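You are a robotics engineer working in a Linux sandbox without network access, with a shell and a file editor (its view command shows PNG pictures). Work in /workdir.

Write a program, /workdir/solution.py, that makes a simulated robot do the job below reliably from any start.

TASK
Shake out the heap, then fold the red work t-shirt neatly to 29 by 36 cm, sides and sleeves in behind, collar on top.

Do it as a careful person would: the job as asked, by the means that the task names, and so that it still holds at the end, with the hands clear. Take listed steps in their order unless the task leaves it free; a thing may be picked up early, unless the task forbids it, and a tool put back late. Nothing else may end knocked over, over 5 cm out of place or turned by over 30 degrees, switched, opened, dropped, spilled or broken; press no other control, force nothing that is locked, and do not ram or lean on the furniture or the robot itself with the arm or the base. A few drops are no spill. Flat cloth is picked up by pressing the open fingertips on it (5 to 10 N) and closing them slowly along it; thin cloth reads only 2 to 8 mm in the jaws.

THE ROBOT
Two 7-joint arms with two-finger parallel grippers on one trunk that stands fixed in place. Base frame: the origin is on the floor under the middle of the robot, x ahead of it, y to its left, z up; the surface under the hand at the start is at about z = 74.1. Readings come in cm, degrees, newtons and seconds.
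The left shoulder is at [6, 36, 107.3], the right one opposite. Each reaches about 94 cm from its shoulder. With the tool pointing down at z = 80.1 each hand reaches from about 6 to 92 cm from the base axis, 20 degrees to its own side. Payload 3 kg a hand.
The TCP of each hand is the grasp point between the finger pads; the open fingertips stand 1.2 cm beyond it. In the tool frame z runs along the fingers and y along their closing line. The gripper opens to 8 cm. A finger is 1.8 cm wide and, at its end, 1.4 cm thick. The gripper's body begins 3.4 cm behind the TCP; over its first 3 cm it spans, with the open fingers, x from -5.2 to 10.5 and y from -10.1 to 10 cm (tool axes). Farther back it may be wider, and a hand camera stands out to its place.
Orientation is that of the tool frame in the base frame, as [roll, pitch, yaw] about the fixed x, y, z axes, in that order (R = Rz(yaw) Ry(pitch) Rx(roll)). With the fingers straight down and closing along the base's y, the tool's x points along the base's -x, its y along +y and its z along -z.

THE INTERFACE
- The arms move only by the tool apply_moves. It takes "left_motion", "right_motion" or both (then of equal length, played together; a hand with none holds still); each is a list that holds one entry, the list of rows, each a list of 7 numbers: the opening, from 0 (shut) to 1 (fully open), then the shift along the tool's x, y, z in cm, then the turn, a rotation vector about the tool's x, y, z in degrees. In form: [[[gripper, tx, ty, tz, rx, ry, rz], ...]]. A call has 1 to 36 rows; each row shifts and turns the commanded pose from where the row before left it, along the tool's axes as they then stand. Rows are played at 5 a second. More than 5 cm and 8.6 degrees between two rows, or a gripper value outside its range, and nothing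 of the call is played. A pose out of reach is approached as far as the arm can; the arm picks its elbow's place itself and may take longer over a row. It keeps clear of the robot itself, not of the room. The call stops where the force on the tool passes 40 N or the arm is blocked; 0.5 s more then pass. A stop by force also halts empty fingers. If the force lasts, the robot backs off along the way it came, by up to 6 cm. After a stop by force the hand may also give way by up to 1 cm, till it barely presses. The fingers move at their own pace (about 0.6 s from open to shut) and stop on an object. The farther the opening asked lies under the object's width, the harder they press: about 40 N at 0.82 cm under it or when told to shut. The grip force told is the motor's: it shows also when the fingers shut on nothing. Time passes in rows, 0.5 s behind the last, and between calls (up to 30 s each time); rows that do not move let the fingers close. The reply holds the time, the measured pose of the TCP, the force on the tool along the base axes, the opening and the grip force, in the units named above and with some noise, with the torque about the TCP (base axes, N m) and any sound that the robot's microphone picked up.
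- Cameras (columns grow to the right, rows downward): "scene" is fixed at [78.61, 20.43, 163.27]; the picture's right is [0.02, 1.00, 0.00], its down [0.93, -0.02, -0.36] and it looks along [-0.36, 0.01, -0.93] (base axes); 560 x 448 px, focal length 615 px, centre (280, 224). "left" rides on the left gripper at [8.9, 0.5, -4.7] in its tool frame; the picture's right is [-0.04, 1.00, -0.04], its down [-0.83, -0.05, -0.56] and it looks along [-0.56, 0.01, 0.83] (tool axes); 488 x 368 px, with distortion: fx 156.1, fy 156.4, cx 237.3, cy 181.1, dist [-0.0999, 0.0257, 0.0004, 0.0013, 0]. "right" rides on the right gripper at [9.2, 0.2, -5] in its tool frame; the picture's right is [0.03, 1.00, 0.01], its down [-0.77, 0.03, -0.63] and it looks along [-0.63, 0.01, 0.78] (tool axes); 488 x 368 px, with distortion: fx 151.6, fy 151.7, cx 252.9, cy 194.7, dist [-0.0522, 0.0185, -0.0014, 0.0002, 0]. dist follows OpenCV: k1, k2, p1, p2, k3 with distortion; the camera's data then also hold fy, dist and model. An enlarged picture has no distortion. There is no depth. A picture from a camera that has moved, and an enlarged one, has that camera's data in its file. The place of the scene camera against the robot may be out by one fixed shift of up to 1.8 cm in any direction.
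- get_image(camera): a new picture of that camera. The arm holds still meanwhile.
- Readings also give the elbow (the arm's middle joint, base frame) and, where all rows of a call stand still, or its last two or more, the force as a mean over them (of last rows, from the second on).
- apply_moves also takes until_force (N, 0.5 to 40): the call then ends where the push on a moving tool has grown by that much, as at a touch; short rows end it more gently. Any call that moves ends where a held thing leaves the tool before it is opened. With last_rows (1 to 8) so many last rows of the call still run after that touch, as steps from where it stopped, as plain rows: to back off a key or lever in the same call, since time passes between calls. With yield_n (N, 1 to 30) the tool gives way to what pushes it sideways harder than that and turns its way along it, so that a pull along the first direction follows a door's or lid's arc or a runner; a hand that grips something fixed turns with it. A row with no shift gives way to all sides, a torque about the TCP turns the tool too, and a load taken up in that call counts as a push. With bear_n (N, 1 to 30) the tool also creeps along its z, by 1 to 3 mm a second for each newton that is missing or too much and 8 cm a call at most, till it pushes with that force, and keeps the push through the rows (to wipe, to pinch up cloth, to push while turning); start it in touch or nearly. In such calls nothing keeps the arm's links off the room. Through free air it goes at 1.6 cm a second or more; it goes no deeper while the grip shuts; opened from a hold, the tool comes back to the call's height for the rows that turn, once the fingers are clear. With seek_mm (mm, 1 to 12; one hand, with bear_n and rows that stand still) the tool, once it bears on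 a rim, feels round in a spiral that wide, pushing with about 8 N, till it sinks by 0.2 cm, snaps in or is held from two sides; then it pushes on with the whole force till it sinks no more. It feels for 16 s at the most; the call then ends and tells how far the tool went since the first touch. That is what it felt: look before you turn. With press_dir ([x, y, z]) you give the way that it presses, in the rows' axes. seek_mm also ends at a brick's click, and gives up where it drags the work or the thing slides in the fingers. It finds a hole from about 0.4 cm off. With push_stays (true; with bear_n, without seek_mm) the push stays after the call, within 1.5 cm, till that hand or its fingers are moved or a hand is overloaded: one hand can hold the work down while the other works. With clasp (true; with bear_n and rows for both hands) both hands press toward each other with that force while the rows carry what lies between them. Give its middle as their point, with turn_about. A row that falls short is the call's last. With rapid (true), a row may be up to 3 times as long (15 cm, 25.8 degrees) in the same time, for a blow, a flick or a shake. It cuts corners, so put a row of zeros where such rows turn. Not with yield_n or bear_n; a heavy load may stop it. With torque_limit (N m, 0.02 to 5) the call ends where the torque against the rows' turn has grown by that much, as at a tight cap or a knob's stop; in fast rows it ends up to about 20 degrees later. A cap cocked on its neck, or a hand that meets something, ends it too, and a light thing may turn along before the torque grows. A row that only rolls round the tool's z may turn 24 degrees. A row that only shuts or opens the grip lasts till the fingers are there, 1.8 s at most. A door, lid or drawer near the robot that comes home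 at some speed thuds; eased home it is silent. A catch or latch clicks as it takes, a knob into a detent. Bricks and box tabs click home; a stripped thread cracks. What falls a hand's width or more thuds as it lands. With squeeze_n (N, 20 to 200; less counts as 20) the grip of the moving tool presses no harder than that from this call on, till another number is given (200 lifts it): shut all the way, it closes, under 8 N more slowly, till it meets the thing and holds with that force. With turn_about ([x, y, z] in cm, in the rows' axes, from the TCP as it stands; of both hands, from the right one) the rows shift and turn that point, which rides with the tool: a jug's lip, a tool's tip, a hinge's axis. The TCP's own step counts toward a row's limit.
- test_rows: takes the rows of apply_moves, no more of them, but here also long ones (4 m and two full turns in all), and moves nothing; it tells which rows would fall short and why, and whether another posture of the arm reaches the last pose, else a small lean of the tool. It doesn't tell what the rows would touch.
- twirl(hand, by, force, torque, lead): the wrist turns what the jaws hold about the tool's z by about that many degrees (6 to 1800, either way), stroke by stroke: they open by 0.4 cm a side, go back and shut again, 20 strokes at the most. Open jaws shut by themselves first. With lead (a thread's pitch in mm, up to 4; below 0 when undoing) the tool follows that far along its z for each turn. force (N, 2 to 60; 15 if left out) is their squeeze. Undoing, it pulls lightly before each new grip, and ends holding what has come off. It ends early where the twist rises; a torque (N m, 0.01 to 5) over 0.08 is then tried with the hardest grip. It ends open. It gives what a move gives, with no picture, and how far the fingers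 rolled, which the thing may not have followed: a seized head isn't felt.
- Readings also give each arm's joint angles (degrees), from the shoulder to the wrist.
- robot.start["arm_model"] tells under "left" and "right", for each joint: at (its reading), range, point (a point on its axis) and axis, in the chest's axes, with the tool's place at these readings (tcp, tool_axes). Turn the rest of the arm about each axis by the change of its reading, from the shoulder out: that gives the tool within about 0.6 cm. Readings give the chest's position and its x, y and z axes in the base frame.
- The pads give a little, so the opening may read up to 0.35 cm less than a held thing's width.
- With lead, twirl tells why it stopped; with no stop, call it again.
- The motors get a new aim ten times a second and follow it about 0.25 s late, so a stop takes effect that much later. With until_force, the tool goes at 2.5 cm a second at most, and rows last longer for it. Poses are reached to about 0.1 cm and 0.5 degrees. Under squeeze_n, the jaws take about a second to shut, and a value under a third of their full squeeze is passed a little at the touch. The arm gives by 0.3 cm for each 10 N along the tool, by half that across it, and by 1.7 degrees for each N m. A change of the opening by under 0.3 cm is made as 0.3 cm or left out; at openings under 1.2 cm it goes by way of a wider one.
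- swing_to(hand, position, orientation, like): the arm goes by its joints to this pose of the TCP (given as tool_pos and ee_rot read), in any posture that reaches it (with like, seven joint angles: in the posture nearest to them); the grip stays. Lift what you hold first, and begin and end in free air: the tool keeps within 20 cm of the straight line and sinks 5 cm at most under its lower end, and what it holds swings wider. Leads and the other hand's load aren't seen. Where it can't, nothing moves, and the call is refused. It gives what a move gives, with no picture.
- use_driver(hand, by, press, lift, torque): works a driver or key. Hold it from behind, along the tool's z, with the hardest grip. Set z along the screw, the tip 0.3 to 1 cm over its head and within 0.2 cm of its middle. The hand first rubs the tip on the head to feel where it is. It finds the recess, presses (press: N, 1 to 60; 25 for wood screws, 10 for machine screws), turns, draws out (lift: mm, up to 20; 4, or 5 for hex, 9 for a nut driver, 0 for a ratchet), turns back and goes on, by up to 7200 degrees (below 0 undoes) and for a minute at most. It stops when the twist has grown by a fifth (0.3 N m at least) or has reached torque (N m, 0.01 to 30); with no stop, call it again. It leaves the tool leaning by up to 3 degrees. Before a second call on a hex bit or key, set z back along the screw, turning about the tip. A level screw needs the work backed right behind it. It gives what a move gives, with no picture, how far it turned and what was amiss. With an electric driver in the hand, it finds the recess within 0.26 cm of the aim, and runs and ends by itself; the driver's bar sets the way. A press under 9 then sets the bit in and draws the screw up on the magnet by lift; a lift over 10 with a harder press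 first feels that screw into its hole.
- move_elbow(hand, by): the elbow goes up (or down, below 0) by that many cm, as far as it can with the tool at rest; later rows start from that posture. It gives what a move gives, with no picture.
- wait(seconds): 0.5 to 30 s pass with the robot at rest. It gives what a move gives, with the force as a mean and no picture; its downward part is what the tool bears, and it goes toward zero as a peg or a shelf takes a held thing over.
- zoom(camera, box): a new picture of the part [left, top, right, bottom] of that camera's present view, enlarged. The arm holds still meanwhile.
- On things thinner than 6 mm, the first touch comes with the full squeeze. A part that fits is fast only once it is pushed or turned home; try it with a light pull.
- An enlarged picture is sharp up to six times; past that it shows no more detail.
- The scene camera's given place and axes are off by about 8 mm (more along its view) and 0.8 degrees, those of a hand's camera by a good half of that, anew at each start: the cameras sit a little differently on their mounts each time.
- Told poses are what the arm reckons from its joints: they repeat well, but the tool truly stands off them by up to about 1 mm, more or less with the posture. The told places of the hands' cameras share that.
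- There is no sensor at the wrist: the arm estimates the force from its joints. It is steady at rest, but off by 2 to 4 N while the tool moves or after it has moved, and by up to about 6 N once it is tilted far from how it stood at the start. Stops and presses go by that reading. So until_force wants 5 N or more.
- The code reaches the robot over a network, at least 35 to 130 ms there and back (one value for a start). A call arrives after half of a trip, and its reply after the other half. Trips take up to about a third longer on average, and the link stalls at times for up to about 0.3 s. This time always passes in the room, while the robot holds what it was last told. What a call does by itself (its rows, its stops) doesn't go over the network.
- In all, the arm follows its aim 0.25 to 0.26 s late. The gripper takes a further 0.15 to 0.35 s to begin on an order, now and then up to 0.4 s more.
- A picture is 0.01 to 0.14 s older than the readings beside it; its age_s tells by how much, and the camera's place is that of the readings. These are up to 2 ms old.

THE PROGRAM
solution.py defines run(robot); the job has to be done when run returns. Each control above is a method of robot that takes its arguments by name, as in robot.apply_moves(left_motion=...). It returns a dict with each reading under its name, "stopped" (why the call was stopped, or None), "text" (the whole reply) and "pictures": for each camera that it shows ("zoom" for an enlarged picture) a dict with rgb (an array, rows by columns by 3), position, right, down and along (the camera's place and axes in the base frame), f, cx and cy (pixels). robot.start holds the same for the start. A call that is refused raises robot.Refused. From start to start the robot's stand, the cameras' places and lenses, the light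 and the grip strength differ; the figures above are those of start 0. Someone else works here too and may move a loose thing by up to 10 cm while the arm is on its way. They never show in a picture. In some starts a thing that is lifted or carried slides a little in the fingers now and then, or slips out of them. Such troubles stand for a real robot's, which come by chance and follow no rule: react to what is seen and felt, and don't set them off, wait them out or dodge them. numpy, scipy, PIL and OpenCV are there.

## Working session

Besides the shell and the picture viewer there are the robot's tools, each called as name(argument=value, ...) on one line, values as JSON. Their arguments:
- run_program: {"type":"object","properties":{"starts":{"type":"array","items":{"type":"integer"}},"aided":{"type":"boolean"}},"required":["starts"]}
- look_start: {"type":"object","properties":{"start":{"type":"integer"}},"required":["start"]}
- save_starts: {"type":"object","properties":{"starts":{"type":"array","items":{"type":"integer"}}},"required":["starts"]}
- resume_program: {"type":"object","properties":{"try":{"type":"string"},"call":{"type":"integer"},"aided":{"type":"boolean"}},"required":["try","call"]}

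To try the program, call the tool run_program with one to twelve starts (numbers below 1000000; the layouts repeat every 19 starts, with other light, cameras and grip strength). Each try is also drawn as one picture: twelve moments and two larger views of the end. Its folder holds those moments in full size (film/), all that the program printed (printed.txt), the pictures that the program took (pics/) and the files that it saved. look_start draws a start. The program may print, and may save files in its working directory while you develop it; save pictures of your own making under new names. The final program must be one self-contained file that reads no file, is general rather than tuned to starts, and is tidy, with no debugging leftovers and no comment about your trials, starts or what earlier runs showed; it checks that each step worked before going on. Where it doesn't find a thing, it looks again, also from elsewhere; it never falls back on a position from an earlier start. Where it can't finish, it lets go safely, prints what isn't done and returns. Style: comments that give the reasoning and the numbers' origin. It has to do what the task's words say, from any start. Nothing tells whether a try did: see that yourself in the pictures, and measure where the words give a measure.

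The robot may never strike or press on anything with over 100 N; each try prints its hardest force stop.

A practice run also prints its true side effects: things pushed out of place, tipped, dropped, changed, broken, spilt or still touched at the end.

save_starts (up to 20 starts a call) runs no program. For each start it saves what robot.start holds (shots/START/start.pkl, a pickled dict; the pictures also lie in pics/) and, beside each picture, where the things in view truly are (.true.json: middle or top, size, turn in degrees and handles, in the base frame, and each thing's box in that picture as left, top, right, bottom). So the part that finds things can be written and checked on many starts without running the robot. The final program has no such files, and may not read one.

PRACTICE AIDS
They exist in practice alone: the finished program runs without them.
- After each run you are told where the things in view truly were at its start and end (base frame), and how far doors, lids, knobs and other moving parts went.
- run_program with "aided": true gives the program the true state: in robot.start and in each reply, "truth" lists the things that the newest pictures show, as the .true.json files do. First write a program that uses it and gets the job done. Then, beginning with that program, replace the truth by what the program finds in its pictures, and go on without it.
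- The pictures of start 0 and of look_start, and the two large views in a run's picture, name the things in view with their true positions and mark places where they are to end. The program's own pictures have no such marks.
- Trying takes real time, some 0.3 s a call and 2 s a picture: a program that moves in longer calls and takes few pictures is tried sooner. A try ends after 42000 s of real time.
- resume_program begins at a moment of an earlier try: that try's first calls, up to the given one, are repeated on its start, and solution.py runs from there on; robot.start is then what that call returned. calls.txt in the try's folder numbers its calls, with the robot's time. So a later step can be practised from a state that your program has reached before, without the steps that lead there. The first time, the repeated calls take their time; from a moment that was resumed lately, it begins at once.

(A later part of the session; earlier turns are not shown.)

```bash
cd /workdir && ls && ls src tools exp runs | head -150
```

```text
__pycache__
build.sh
exp
pics
runs
shots
solution.py
src
start0
tools
view
exp:
base.py
d_job_v2.py
d_job_v3.py
d_job_v4.py
d_job_v5.py
e1.py
e2.py
e3.py
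e4.py
k3.py
resume.py
sim
src_v5
src_v6
src_v7
src_v8
src_v9
t_again.py
t_faults.py
t_shed.py

runs:
002_start0
003_start10
003_start11
003_start16
003_start17
003_start4
003_start9
004_start0
004_start1
004_start10
004_start13
004_start14
004_start16
004_start17
004_start2
004_start4
004_start5
004_start6
004_start9
005_start0
005_start1
005_start10
005_start11
005_start13
005_start16
005_start2
005_start3
005_start4
005_start5
005_start7
005_start8
006_start1
006_start10
006_start9
007_start10
007_start8
007_start9
008_start0
008_start1
008_start10
008_start11
008_start13
008_start16
008_start2
008_start3
008_start4
008_start5
008_start7
008_start8
009_start0
009_start1
009_start10
009_start13
009_start16
009_start2
009_start3
009_start8
010_start0
010_start1
010_start10
010_start12
010_start14
010_start15
010_start16
010_start2
010_start3
010_start6
010_start8
010_start9
011_start0
011_start1
011_start10
011_start12
011_start14
011_start15
011_start16
011_start2
011_start3
011_start6
011_start8
011_start9
012_start0
012_start1
012_start10
012_start11
012_start13
012_start17
012_start18
012_start3
012_start4
012_start5
012_start7
012_start8
014_start101
014_start104
014_start105
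014_start108
014_start109
014_start110
014_start111
014_start113
014_start115
014_start116
014_start117
014_start118
015_start0
015_start1
015_start10
015_start11
015_start2
015_start3
015_start4
015_start5
015_start6
015_start7
015_start8
015_start9
016_start111
017_start11
018_start100
018_start102
018_start103
018_start106
018_start107
018_start112
018_start114
018_start119
```

```bash
cd /workdir && cat src/a_core.py
```

```text
"""Shakes out a heaped t-shirt and folds it to 29 by 36 cm, sides and sleeves behind, collar on top.

1. Shake out. The left hand lifts the heap by one tip and shakes it; the right hand takes the end that
   hung lowest, and the shirt is shaken between both and laid down.
2. Spread. A pattern of the shirt is fitted to its outline. It is lifted by the hem's corner and the
   shoulder of one side, shaken and laid flat, till it lies smooth with the print on its chest up.
3. Fold. Cloth that is lifted along a line hangs folded there, and can be laid down with either part
   underneath. So the hem's half goes behind, and then each side with its sleeve, while the front stays
   on top: the finished packet needs no turning over.

Lengths are in cm and angles in degrees.
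"""
import cv2
import numpy as np
from scipy import ndimage, optimize
from scipy.spatial.transform import Rotation

HANDS = ("left", "right")
SHOULDER = {"left": np.array([6.0, 36.0, 107.3]), "right": np.array([6.0, -36.0, 107.3])}
NOMINAL_TOP = 74.1      # told height of the table; the true one is felt at the start
TIP = 1.2               # the fingertips stand this far beyond the TCP
JAW = 8.0               # full opening
PX = 4.0                # pixels per cm in the top views


class Mishap(Exception):
    """A step went wrong: the hands let go, and a new look decides how to go on."""


# ---------------------------------------------------------------- geometry

def turn(axis, degrees):
    return Rotation.from_euler(axis, degrees, degrees=True).as_matrix()


def unit(v):
    return np.asarray(v, float) / max(np.linalg.norm(v), 1e-9)


def heading(v):
    return float(np.degrees(np.arctan2(v[1], v[0])))


def along(degrees):
    return np.array([np.cos(np.radians(degrees)), np.sin(np.radians(degrees))])


def wrap(degrees, period=360.0):
    return (degrees + period / 2) % period - period / 2


def tool(yaw=0.0, lean=0.0, toward=None):
    """Tool axes: fingers down, closing across the heading `yaw`, the camera behind them,
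    and then the fingertips swung out by `lean` toward a heading (`yaw` if none is given)."""
    toward = yaw if toward is None else toward
    return turn("z", toward) @ turn("y", -lean) @ turn("z", yaw - toward) @ np.diag([-1.0, 1.0, -1.0])


class Frame:
    """Axes of the table: origin at the front right corner of its top, x into its depth,
    y along its front edge to the left, z up. All planning is done in these axes."""

    def __init__(self, origin, yaw):
        self.origin, self.axes = np.array(origin, float), turn("z", yaw)

    def to_base(self, p):
        return np.asarray(p, float) @ self.axes.T + self.origin

    def from_base(self, p):
        return (np.asarray(p, float) - self.origin) @ self.axes


# ---------------------------------------------------------------- pictures

def project(camera, points):
    """Pixels of base-frame points; points that the lens can't show land outside the picture."""
    d = np.asarray(points, float) - camera["position"]
    depth = np.maximum(d @ camera["along"], 1e-3)
    x, y = d @ camera["right"] / depth, d @ camera["down"] / depth
    r2 = np.minimum(x * x + y * y, 9.0)
    k1, k2, p1, p2, k3 = (0,) * 5 if camera.get("dist") is None else camera["dist"]
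    radial = 1 + k1 * r2 + k2 * r2 ** 2 + k3 * r2 ** 3
    x, y = (x * radial + 2 * p1 * x * y + p2 * (r2 + 2 * x * x),
            y * radial + p1 * (r2 + 2 * y * y) + 2 * p2 * x * y)
    pixels = np.stack([camera["cx"] + camera["f"] * x - 0.5,
                       camera["cy"] + camera.get("fy", camera["f"]) * y - 0.5], -1)
    pixels[r2 >= 9.0] = -100
    return pixels


def sample(picture, points):
    """The picture's colours at a grid of base-frame points, and which of them it shows."""
    pixels = project(picture, points).astype(np.float32)
    rows, columns = picture["rgb"].shape[:2]
    seen = (pixels >= 0).all(-1) & (pixels[..., 0] <= columns - 1) & (pixels[..., 1] <= rows - 1)
    rgb = cv2.remap(np.ascontiguousarray(picture["rgb"]), pixels[..., 0], pixels[..., 1], cv2.INTER_LINEAR,
                    borderMode=cv2.BORDER_REPLICATE)
    return rgb, seen


def chroma(rgb):
    """Redness and greenness as log ratios: shade drops out, and a colour cast is a mere offset."""
    log = np.log(cv2.GaussianBlur(rgb.astype(np.float32), (0, 0), 0.8) + 4.0)
    return np.stack([log[..., 0] - log[..., 1], log[..., 1] - (log[..., 0] + log[..., 2]) / 2], -1)


def disc(radius_cm):
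    size = 2 * int(round(radius_cm * PX)) + 1
    return cv2.getStructuringElement(cv2.MORPH_ELLIPSE, (size, size))


def morph(mask, operation, radius_cm):
    return cv2.morphologyEx(mask.astype(np.uint8), operation, disc(radius_cm)) > 0


def signed_distance(mask):
    """Distance to the mask's outline in cm: above 0 inside, below 0 outside."""
    return np.where(mask, ndimage.distance_transform_edt(mask) - 0.5, 0.5 - ndimage.distance_transform_edt(~mask)) / PX


def largest(mask, weight=None):
    """The connected part of a mask with the most pixels (or the most weight)."""
    labels, count = ndimage.label(mask)
    if count == 0:
        return mask
    sums = ndimage.sum(mask if weight is None else weight, labels, np.arange(1, count + 1))
    return labels == 1 + np.argmax(sums)


class Grid:
    """A raster over a plane, PX cells to the cm: rows along the first axis, columns along the second."""

    def __init__(self, low, high):
        self.low = np.array(low, float)
        self.x, self.y = np.meshgrid(*(np.arange(a, b, 1 / PX) for a, b in zip(low, high)), indexing="ij")
        self.shape = self.x.shape

    def level(self, z):
        return np.stack([self.x, self.y, np.full(self.shape, float(z))], -1)

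    def points(self, mask):
        return np.argwhere(mask) / PX + self.low

    def at(self, image, points):
        cells = (np.asarray(points, float).reshape(-1, 2) - self.low) * PX
        return ndimage.map_coordinates(image, cells.T, output=float, order=1, mode="nearest")

    def outline(self, mask):
        contours, _ = cv2.findContours(mask.astype(np.uint8), cv2.RETR_EXTERNAL, cv2.CHAIN_APPROX_NONE)
        return max(contours, key=len)[:, 0, ::-1] / PX + self.low

    def fill(self, polygon):
        cells = np.round((np.asarray(polygon) - self.low)[:, ::-1] * PX).astype(np.int32)
        return cv2.fillPoly(np.zeros(self.shape, np.uint8), [cells], 1) > 0


# ---------------------------------------------------------------- arms

class Arms:
    """Moves the hands through poses given in the table's axes."""

    def __init__(self, robot):
        self.robot, self.state = robot, robot.start
        self.frame = Frame([0, 0, NOMINAL_TOP], 0.0)
        self.opening = {hand: JAW for hand in HANDS}
        self.aims = {}      # commanded poses in the base frame, where known: rows count from these

    def call(self, name, **arguments):
        try:
            reply = getattr(self.robot, name)(**arguments)
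        except self.robot.Refused as refusal:
            raise Mishap(f"{name} was refused ({refusal})") from refusal
        self.state = {**self.state, **reply}        # a one-handed call tells of that hand alone
        return reply

    def position(self, hand):
        return self.frame.from_base(self.state[hand + "_tool_pos"])

    def axes(self, hand):
        return self.frame.axes.T @ turn("xyz", self.state[hand + "_ee_rot"])

    def aim(self, hand):
        """The pose that the hand is told to hold. After a stop, that is the measured one."""
        if hand not in self.aims:
            return self.position(hand), self.axes(hand)
        return self.frame.from_base(self.aims[hand][0]), self.frame.axes.T @ self.aims[hand][1]

    def gap(self, hand):
        return self.state[hand + "_finger_gap"]

    def shoulder(self, hand):
        return self.frame.from_base(SHOULDER[hand])

    def outward(self, hand, point):
        """Heading from the hand's shoulder to a point."""
        return heading(np.asarray(point)[:2] - self.shoulder(hand)[:2])

    def spare_reach(self, hand, point, axes):
        """How many cm the arm has left at a pose. From arm_model: the wrist lies 20.7 cm behind the
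        TCP and 8.8 cm to the side, and 71.9 cm from the shoulder when the arm is quite straight."""
        d = np.asarray(point) - 20.7 * axes[:, 2] - self.shoulder(hand)
        axial = d @ axes[:, 2]
        return 70.0 - np.hypot(axial, np.linalg.norm(d - axial * axes[:, 2]) - 8.8)

    def track(self, waypoints, step):
        """One pose a row for each hand named. A waypoint maps a hand to a dict with any of
        at, axes and opening; it may also set its own step (cm a row) and least number of rows."""
        now = {hand: dict(zip(("at", "axes"), self.aim(hand)), opening=self.opening[hand])
               for hand in HANDS if any(hand in waypoint for waypoint in waypoints)}
        poses = {hand: [] for hand in now}
        for waypoint in waypoints:
            goal = {hand: {**now[hand], **waypoint.get(hand, {})} for hand in now}
            shift = {hand: np.asarray(goal[hand]["at"], float) - now[hand]["at"] for hand in now}
            spin = {hand: Rotation.from_matrix(now[hand]["axes"].T @ goal[hand]["axes"]).as_rotvec() for hand in now}
            # The interface allows 8.6 degrees for each 5 cm of a row: a radian weighs as 34 cm.
            length = max(max(np.linalg.norm(shift[hand]), 34 * np.linalg.norm(spin[hand])) for hand in now)
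            count = max(waypoint.get("rows", 1), int(np.ceil(length / waypoint.get("step", step))))
            for hand in now:
                poses[hand] += [(now[hand]["at"] + shift[hand] * k / count,
                                 now[hand]["axes"] @ Rotation.from_rotvec(spin[hand] * k / count).as_matrix(),
                                 goal[hand]["opening"]) for k in range(1, count + 1)]
            now = goal
        return poses

    def rows(self, hand, poses):
        (at, axes), rows = self.aim(hand), []
        for next_at, next_axes, opening in poses:
            spin = Rotation.from_matrix(axes.T @ next_axes).as_rotvec(degrees=True)
            rows.append(np.round([opening / JAW, *(axes.T @ (next_at - at)), *spin], 4).tolist())
            at, axes = next_at, next_axes
        return rows

    def play(self, *waypoints, step=4.8, **options):
        """Plays the waypoints, 36 rows a call. Returns why they ended early, or None."""
        poses = self.track(waypoints, step)
        for first in range(0, len(next(iter(poses.values()))), 36):
            part = {hand: poses[hand][first:first + 36] for hand in poses}
            rows = {hand: self.rows(hand, part[hand]) for hand in part}
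            table = np.concatenate(list(rows.values()))
            rapid = (np.linalg.norm(table[:, 1:4], axis=1).max() > 4.99
                     or np.linalg.norm(table[:, 4:], axis=1).max() > 8.55)
            reply = self.call("apply_moves", **{hand + "_motion": [rows[hand]] for hand in rows},
                              **options, **({"rapid": True} if rapid else {}))
            # A row out of reach ends a two-handed call without a stop.
            short = any(np.linalg.norm(part[hand][-1][0] - self.position(hand)) > (3 if rapid else 1.5) for hand in part)
            for hand in part:
                at, axes, self.opening[hand] = part[hand][-1]
                self.aims[hand] = self.frame.to_base(at), self.frame.axes @ axes
                if short or reply["stopped"]:
                    del self.aims[hand]
            if short or reply["stopped"]:
                return reply["stopped"] or "a hand fell short of its aim"
        return None

    def move(self, *waypoints, **options):
        """Plays waypoints that have to be reached."""
        why = self.play(*waypoints, **options)
        if why:
            raise Mishap(why)

    def swing(self, hand, at, axes):
        """Takes an empty hand to a pose by its joints, into the plain elbow-up posture.
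        That also undoes whatever the elbow has drifted to during earlier rows."""
        at, axes = self.frame.to_base(at), self.frame.axes @ axes
        outward = heading(at - SHOULDER[hand])
        sign = -1 if hand == "left" else 1          # the arms are mirror images
        roll = wrap(-sign * (heading(axes[:, 1]) - 90 - outward) + 45) - 45     # its range is -209 to 119
        # The search for a way is a random one, so a refusal is worth another try.
        for _ in range(4):
            try:
                self.call("swing_to", hand=hand, position=at.tolist(), like=[sign * outward, 0, 0, 110, 0, 60, roll],
                          orientation=Rotation.from_matrix(axes).as_euler("xyz", degrees=True).tolist())
            except Mishap:
                continue
            self.aims[hand] = at, axes
            return
        raise Mishap(f"the {hand} arm finds no way")
```

```bash
cd /workdir && cat src/b_eyes.py
```

```text
# ---------------------------------------------------------------- seeing

RED = 0.28          # redness over grey: halfway between the shirt's, about 0.7, and the green mat's, about -0.2
LEAST_AREA = 150    # cm2 of red that count as the shirt; a tight heap covers three times as much


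class View:
    """The table from above: where the shirt lies, and the pale print on it."""

    def __init__(self, grid, cloth, pale):
        self.grid, self.cloth, self.pale = grid, cloth, pale
        self.points = grid.points(cloth)
        self.area = len(self.points) / PX ** 2
        self.depth = signed_distance(cloth)
        self.face_up = pale.sum() / PX ** 2 > 40       # half the print on the chest


class Eyes:
    """The hands' cameras. The fixed camera shows only a part of the table and is often behind an arm."""

    def __init__(self, arms):
        self.arms, self.mount, self.grey = arms, {}, {}
        for hand in HANDS:
            picture = arms.state["pictures"][hand]
            axes = turn("xyz", arms.state[hand + "_ee_rot"])
            self.mount[hand] = {**picture, **{key: picture[key] @ axes for key in ("right", "down", "along")},
                                "position": np.subtract(picture["position"], arms.state[hand + "_tool_pos"]) @ axes}
            # The white gripper fills the picture's lowest rows: it tells this camera's colour cast.
            self.grey[hand] = np.median(chroma(picture["rgb"])[-15:, 100:-100], axis=(0, 1))
        self.deep = self.clutter = self.grid = None

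    def camera(self, hand):
        """The hand's camera as it stands now, in the base frame."""
        axes, mount = turn("xyz", self.arms.state[hand + "_ee_rot"]), self.mount[hand]
        return {**mount, **{key: axes @ mount[key] for key in ("right", "down", "along")},
                "position": axes @ mount["position"] + self.arms.state[hand + "_tool_pos"]}

    def colours(self, hand, points):
        """Takes an enlarged picture of a grid of points: their colours, chroma over grey, and which are seen."""
        points = self.arms.frame.to_base(points)
        size = np.array(self.mount[hand]["rgb"].shape[1::-1])
        pixels = project({**self.camera(hand), "dist": None}, points[::8, ::8]).reshape(-1, 2)
        pixels = pixels[((pixels >= 0) & (pixels < size)).all(1)]
        box = [0, 0, *size]
        if len(pixels) > 20:
            box = [*np.maximum(pixels.min(0) - 6, 0), *np.minimum(pixels.max(0) + 6, size)]
        picture = self.arms.call("zoom", camera=hand, box=[int(b) for b in box])["pictures"]["zoom"]
        rgb, seen = sample(picture, points)
        return rgb, chroma(rgb) - self.grey[hand], seen

    def survey(self):
        """Finds the table's edges and the corner where other things stand, and sets the table's axes.
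        Returns False if no heap on a mat is in view."""
        grid = Grid((5, -55), (135, 125))
        _, tint, seen = self.colours("left", grid.level(0))
        heap = largest(morph(seen & (tint[..., 0] > RED), cv2.MORPH_OPEN, 2.0))
        if heap.sum() < LEAST_AREA * PX ** 2:
            return False
        near = morph(heap, cv2.MORPH_DILATE, 5.0)
        mat = np.median(tint[morph(near, cv2.MORPH_DILATE, 8.0) & ~near], axis=0)
        likeness = np.where(near, 1, np.clip(tint @ mat / (mat @ mat), 0, 1) * seen)
        middle = grid.points(heap).mean(0)

        # Turned the right way, the mat's edges are the sharpest steps in the means of rows and columns.
        local = Grid((-62, -62), (62, 62))
        ticks, best = local.x[:, 0], None
        cells, band = local.level(0)[..., :2], np.flatnonzero(np.abs(ticks) < 22)[::4]
        for yaw in np.arange(-25, 25.1, 0.5):
            axes = turn("z", yaw)[:2, :2]
            steps = []
            for strip in (cells[:, band], cells[band].swapaxes(0, 1)):      # they cross at the heap
                profile = grid.at(likeness, strip @ axes.T + middle).reshape(len(ticks), -1).mean(1)
                steps.append(ndimage.gaussian_filter1d(profile, 2.0, order=1))
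            edges = [steps[0] * (ticks < 0), steps[1] * (ticks < 0), -steps[0] * (ticks > 0)]
            score = sum(edge.max() for edge in edges)
            if best is None or score > best[0]:
                best = score, yaw, axes, [ticks[edge.argmax()] for edge in edges]
        _, yaw, axes, (front, right, back) = best
        corner = middle + axes @ [front, right]
        self.deep = back - front
        if self.deep < 66:      # no room for the shirt, and so more likely a shadow's edge than the table's
            return False

        # Whatever else is on the table stands at the back left; keep the front right corner of that area.
        other = (grid.points(morph(seen & (likeness < 0.1), cv2.MORPH_OPEN, 1.0)) - corner) @ axes
        other = other[(other[:, 0] > 5) & (other[:, 0] < self.deep - 5) & (other[:, 1] > 25 - right)]
        self.clutter = other.min(0) if len(other) else np.array([self.deep, 120.0])
        self.arms.frame = Frame([*corner, NOMINAL_TOP], yaw)
        self.grid = Grid((-12, -12), (self.deep + 2, 130))
        return True

    def top_view(self, hand="left", grid=None):
        """What lies on the table, as that hand sees it from where it is."""
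        grid = grid or self.grid
        rgb, tint, seen = self.colours(hand, grid.level(0.5))
        free = seen & (grid.x < self.deep) & ~((grid.x > self.clutter[0] - 2) & (grid.y > self.clutter[1] - 2))
        red = morph(free & (tint[..., 0] > RED), cv2.MORPH_OPEN, 0.3)
        top = free & (grid.x > 1) & (grid.y > 1) & (grid.x < self.deep - 2)
        bare = top & ~morph(red, cv2.MORPH_DILATE, 2.0)
        mat = np.median(tint[bare], axis=0) if bare.any() else np.array([-0.25, 0.2])
        green = tint @ mat / (mat @ mat) > 0.5
        # The print is neither red nor green, and counts as cloth where red lies round it.
        cloth = red | (top & ~green & ndimage.binary_fill_holes(morph(red, cv2.MORPH_CLOSE, 4.0)))
        cloth = largest(morph(cloth, cv2.MORPH_OPEN, 0.5), red)
        cloth |= ndimage.binary_fill_holes(cloth) & ~morph(green, cv2.MORPH_OPEN, 0.8)
        pale = morph(cloth, cv2.MORPH_ERODE, 0.8)
        if pale.any():      # sun makes the cloth brighter too, but only the print is also less red
            pale &= (tint[..., 0] < 0.6 * np.median(tint[pale][:, 0])) & (rgb[..., 1] > 1.3 * np.median(rgb[pale][:, 1]))
        return View(grid, cloth, pale)

    def red_in_air(self, hand, grid, origin, axes):
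        """Where a camera sees red on a plane in the air. The bar is higher here, since there is wood behind."""
        _, tint, seen = self.colours(hand, origin + np.stack([grid.x, grid.y], -1) @ axes)
        return morph(seen & (tint[..., 0] > RED + 0.1), cv2.MORPH_OPEN, 0.5)

    def hanging_length(self):
        """How far cloth hangs down from the left hand, as the right camera sees it on an upright plane there."""
        top = self.arms.position("left")
        sight = heading(top - self.arms.frame.from_base(self.camera("right")["position"]))
        grid = Grid((-25, -5), (25, top[2] + 15))
        red = self.red_in_air("right", grid, top, [[*along(sight + 90), 0], [0, 0, -1]])
        if not red.any():
            raise Mishap("nothing is seen hanging from the left hand")
        return grid.points(largest(morph(red, cv2.MORPH_CLOSE, 1.0)))[:, 1].max()

    def cloth_on(self, hand):
        """Whether a hand's camera sees red on or between its own fingers, as much as would cover a pad."""
        red = self.red_in_air(hand, Grid((-7, -2), (7, 4)), self.arms.position(hand), self.arms.axes(hand).T[1:])
        log("  ONFINGERS", hand, red.sum() / PX ** 2)
        return red.sum() / PX ** 2 > 3
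```

```bash
cd /workdir && cat src/c_shirt.py
```

```text
# ---------------------------------------------------------------- the shirt's shape

# Half the outline of the t-shirt lying flat, in cm across from its middle and up from the hem.
HEM, ARMPIT, CUFF, SLEEVE, NECK = (22.5, 0.0), (23.0, 39.8), (28.3, 40.3), (35.8, 54.0), (7.7, 69.3)
HALF = np.array([HEM, ARMPIT, CUFF, SLEEVE, NECK, (3.5, 67.4)])
PATTERN = np.concatenate([HALF, HALF[::-1] * [-1, 1]])
PATTERN_AREA = cv2.contourArea(PATTERN.astype(np.float32))
DIAGONAL = 80.0     # the longest line in it: from a sleeve's tip to the opposite corner of the hem


def resample(polygon, spacing):
    """Evenly spaced points round a closed polygon."""
    closed = np.concatenate([polygon, polygon[:1]])
    run = np.concatenate([[0], np.cumsum(np.linalg.norm(np.diff(closed, axis=0), axis=1))])
    stations = np.arange(0, run[-1], spacing)
    return np.stack([np.interp(stations, run, closed[:, k]) for k in (0, 1)], -1)


PATTERN_GRID = Grid((-70, -35), (70, 105))
PATTERN_DEPTH = signed_distance(PATTERN_GRID.fill(PATTERN))
PATTERN_RIM = np.concatenate([PATTERN, resample(PATTERN, 3.0)])


class Layout:
    """The shirt lying flat but for one straight crease that runs roughly along the table's front edge.
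    Parameters: the hem's middle (2), the heading from hem to collar, the size,
    the crease's distance from the origin and the heading of its normal, which points to the cloth."""

    def __init__(self, parameters):
        self.parameters = np.asarray(parameters, float)
        x, y, self.heading, self.size, self.offset, normal = parameters
        self.origin, self.normal = np.array([x, y]), along(normal)
        self.axes = np.stack([along(self.heading - 90), along(self.heading)])
        self.misfit = np.inf

    def spread(self, points):
        """Where points of the pattern would lie without the crease."""
        return self.origin + self.size * np.asarray(points, float) @ self.axes

    def to_pattern(self, points):
        return (np.asarray(points, float) - self.origin) @ self.axes.T / self.size

    def beyond(self, points):
        """Distance of table points from the crease, on the cloth's side."""
        return np.asarray(points) @ self.normal - self.offset

    def mirror(self, points):
        return points - 2 * self.beyond(points)[..., None] * self.normal

    def place(self, points):
        """Where points of the pattern lie."""
        flat = self.spread(points)
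        return np.where(self.beyond(flat)[..., None] < 0, self.mirror(flat), flat)

    def errors(self, view, outline):
        """How far the seen outline is from the modelled one, and how far the model sticks out of the cloth."""
        inside = np.maximum(*(PATTERN_GRID.at(PATTERN_DEPTH, self.to_pattern(points))
                              for points in (outline, self.mirror(outline))))
        return np.concatenate([np.minimum(inside, self.beyond(outline)),
                               np.minimum(view.grid.at(view.depth, self.place(PATTERN_RIM)), 0)])


def straight_side(outline, facing):
    """The line along the longest straight stretch of one side of an outline: its distance from the origin
    and the heading of its normal, which points into the cloth and lies within 30 degrees of `facing`."""
    def support(normal):
        distance = outline @ along(normal)
        return distance < np.percentile(distance, 8) + 1.5
    normal = max(facing + np.arange(-30.0, 31.0), key=lambda normal: support(normal).sum())
    line = cv2.fitLine(outline[support(normal)].astype(np.float32), cv2.DIST_L1, 0, 0.01, 0.01).ravel()
    normal += wrap(heading(line[:2]) - 90 - normal, 180)
    return float(line[2:] @ along(normal)), normal


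def fit_layouts(view):
    """The layouts that explain the outline, best first: a coarse search over all headings and
    crease positions, and then least squares from the best few."""
    outline = resample(view.grid.outline(view.cloth), 2.0)
    offset, normal = straight_side(outline, 0)
    out, side = along(normal), along(normal + 90)
    middle = (np.max(outline @ side) + np.min(outline @ side)) / 2
    reach = np.max(outline @ out)
    guesses = []
    for angle in range(0, 360, 6):
        corners = Layout([0, 0, angle, 1, 0, 0]).spread(PATTERN)
        # The part that lies farthest from the crease is taken as the unfolded one.
        start = ((reach - np.max(corners @ out)) * out
                 + (middle - (np.max(corners @ side) + np.min(corners @ side)) / 2) * side)
        options = [Layout([*(start + a * out + b * side), angle, 1, offset, normal])
                   for a in (-2, 0, 2, 5) for b in (-4, -2, 0, 2, 4)]
        costs = [np.minimum(np.abs(option.errors(view, outline)), 4).mean() for option in options]
        guesses.append((min(costs), options[int(np.argmin(costs))].parameters))

    def residuals(parameters):
        # Sizes differ by some percent only. Many small terms keep the robust loss from discounting that.
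        return np.append(Layout(parameters).errors(view, outline), np.full(100, 7 * (parameters[3] - 1)))

    layouts = []
    for _, guess in sorted(guesses, key=lambda guess: guess[0])[:8]:
        layout = Layout(optimize.least_squares(residuals, guess, loss="cauchy", f_scale=0.7,
                                               x_scale=[1, 1, 2, 0.03, 1, 1], max_nfev=40).x)
        layout.misfit = np.minimum(np.abs(layout.errors(view, outline)), 4).mean()
        layouts.append(layout)
    # Wrinkles and a curled corner move the outline by about 1 cm in the mean; a tangle misses by twice that.
    layouts.sort(key=lambda layout: layout.misfit)
    return [layout for layout in layouts if layout.misfit < min(1.25, layouts[0].misfit + 0.15)]


class Flat:
    """The shirt spread out with its collar to the left, measured from its hem and its two sides."""

    def __init__(self, view):
        outline = resample(view.grid.outline(view.cloth), 1.0)
        self.hem, self.heading = straight_side(outline, 90)
        up = outline @ along(self.heading) - self.hem
        body = outline[(up > 4) & (up < ARMPIT[1] - 6)]
        self.length, self.width = up.max(), np.ptp(body @ along(self.heading - 90))
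        self.skew = max(abs(wrap(straight_side(body, facing)[1] + 90 - self.heading, 180)) for facing in (0, 180))
        self.openness = view.area / PATTERN_AREA
        log("  FLAT", np.array([self.hem, self.heading, self.length, self.width, self.skew]), round(self.openness, 3))

    def is_smooth(self, off):
        """Whether it lies well enough to be folded, if its measures may be off by that share.
        The sleeve on the side that was held lies on the body, so 0.95 is about as open as it gets."""
        return (self.openness > 0.95 - off and self.skew < 90 * off
                and abs(self.width - 2 * HEM[0]) < off * NECK[1] and abs(self.length - NECK[1]) < off * NECK[1])


class Packet:
    """The shirt folded in half with that crease at the back, measured from the crease and the print's middle."""

    def __init__(self, view):
        outline = resample(view.grid.outline(view.cloth), 0.5)
        offset, self.heading = straight_side(outline, 180)
        self.axes = np.stack([along(self.heading - 90), along(self.heading)])      # to the left, to the collar
        middle = np.median((view.grid.points(view.pale) if view.face_up else view.points) @ self.axes[0])
        self.origin = np.array([middle, offset]) @ self.axes
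        x, y = ((outline - self.origin) @ self.axes.T).T
        self.length = y.max()
        breadth = min(np.ptp(outline @ along(self.heading - angle)) for angle in range(84, 97))
        self.width = breadth - 0.8      # seen from above its left side, the 2 cm high folds show that much wider
        self.fill = view.area / (breadth * self.length)
        flanks = x[np.abs(y / self.length - 0.45) < 0.3]        # between the crease's corners and the shoulders
        self.sides = {1: np.percentile(flanks, 75), -1: -np.percentile(flanks, 25)}
        log("  PACKET", self.origin, np.array([self.heading, self.length, self.width, *self.sides.values()]), "fill", round(self.fill, 2))
```

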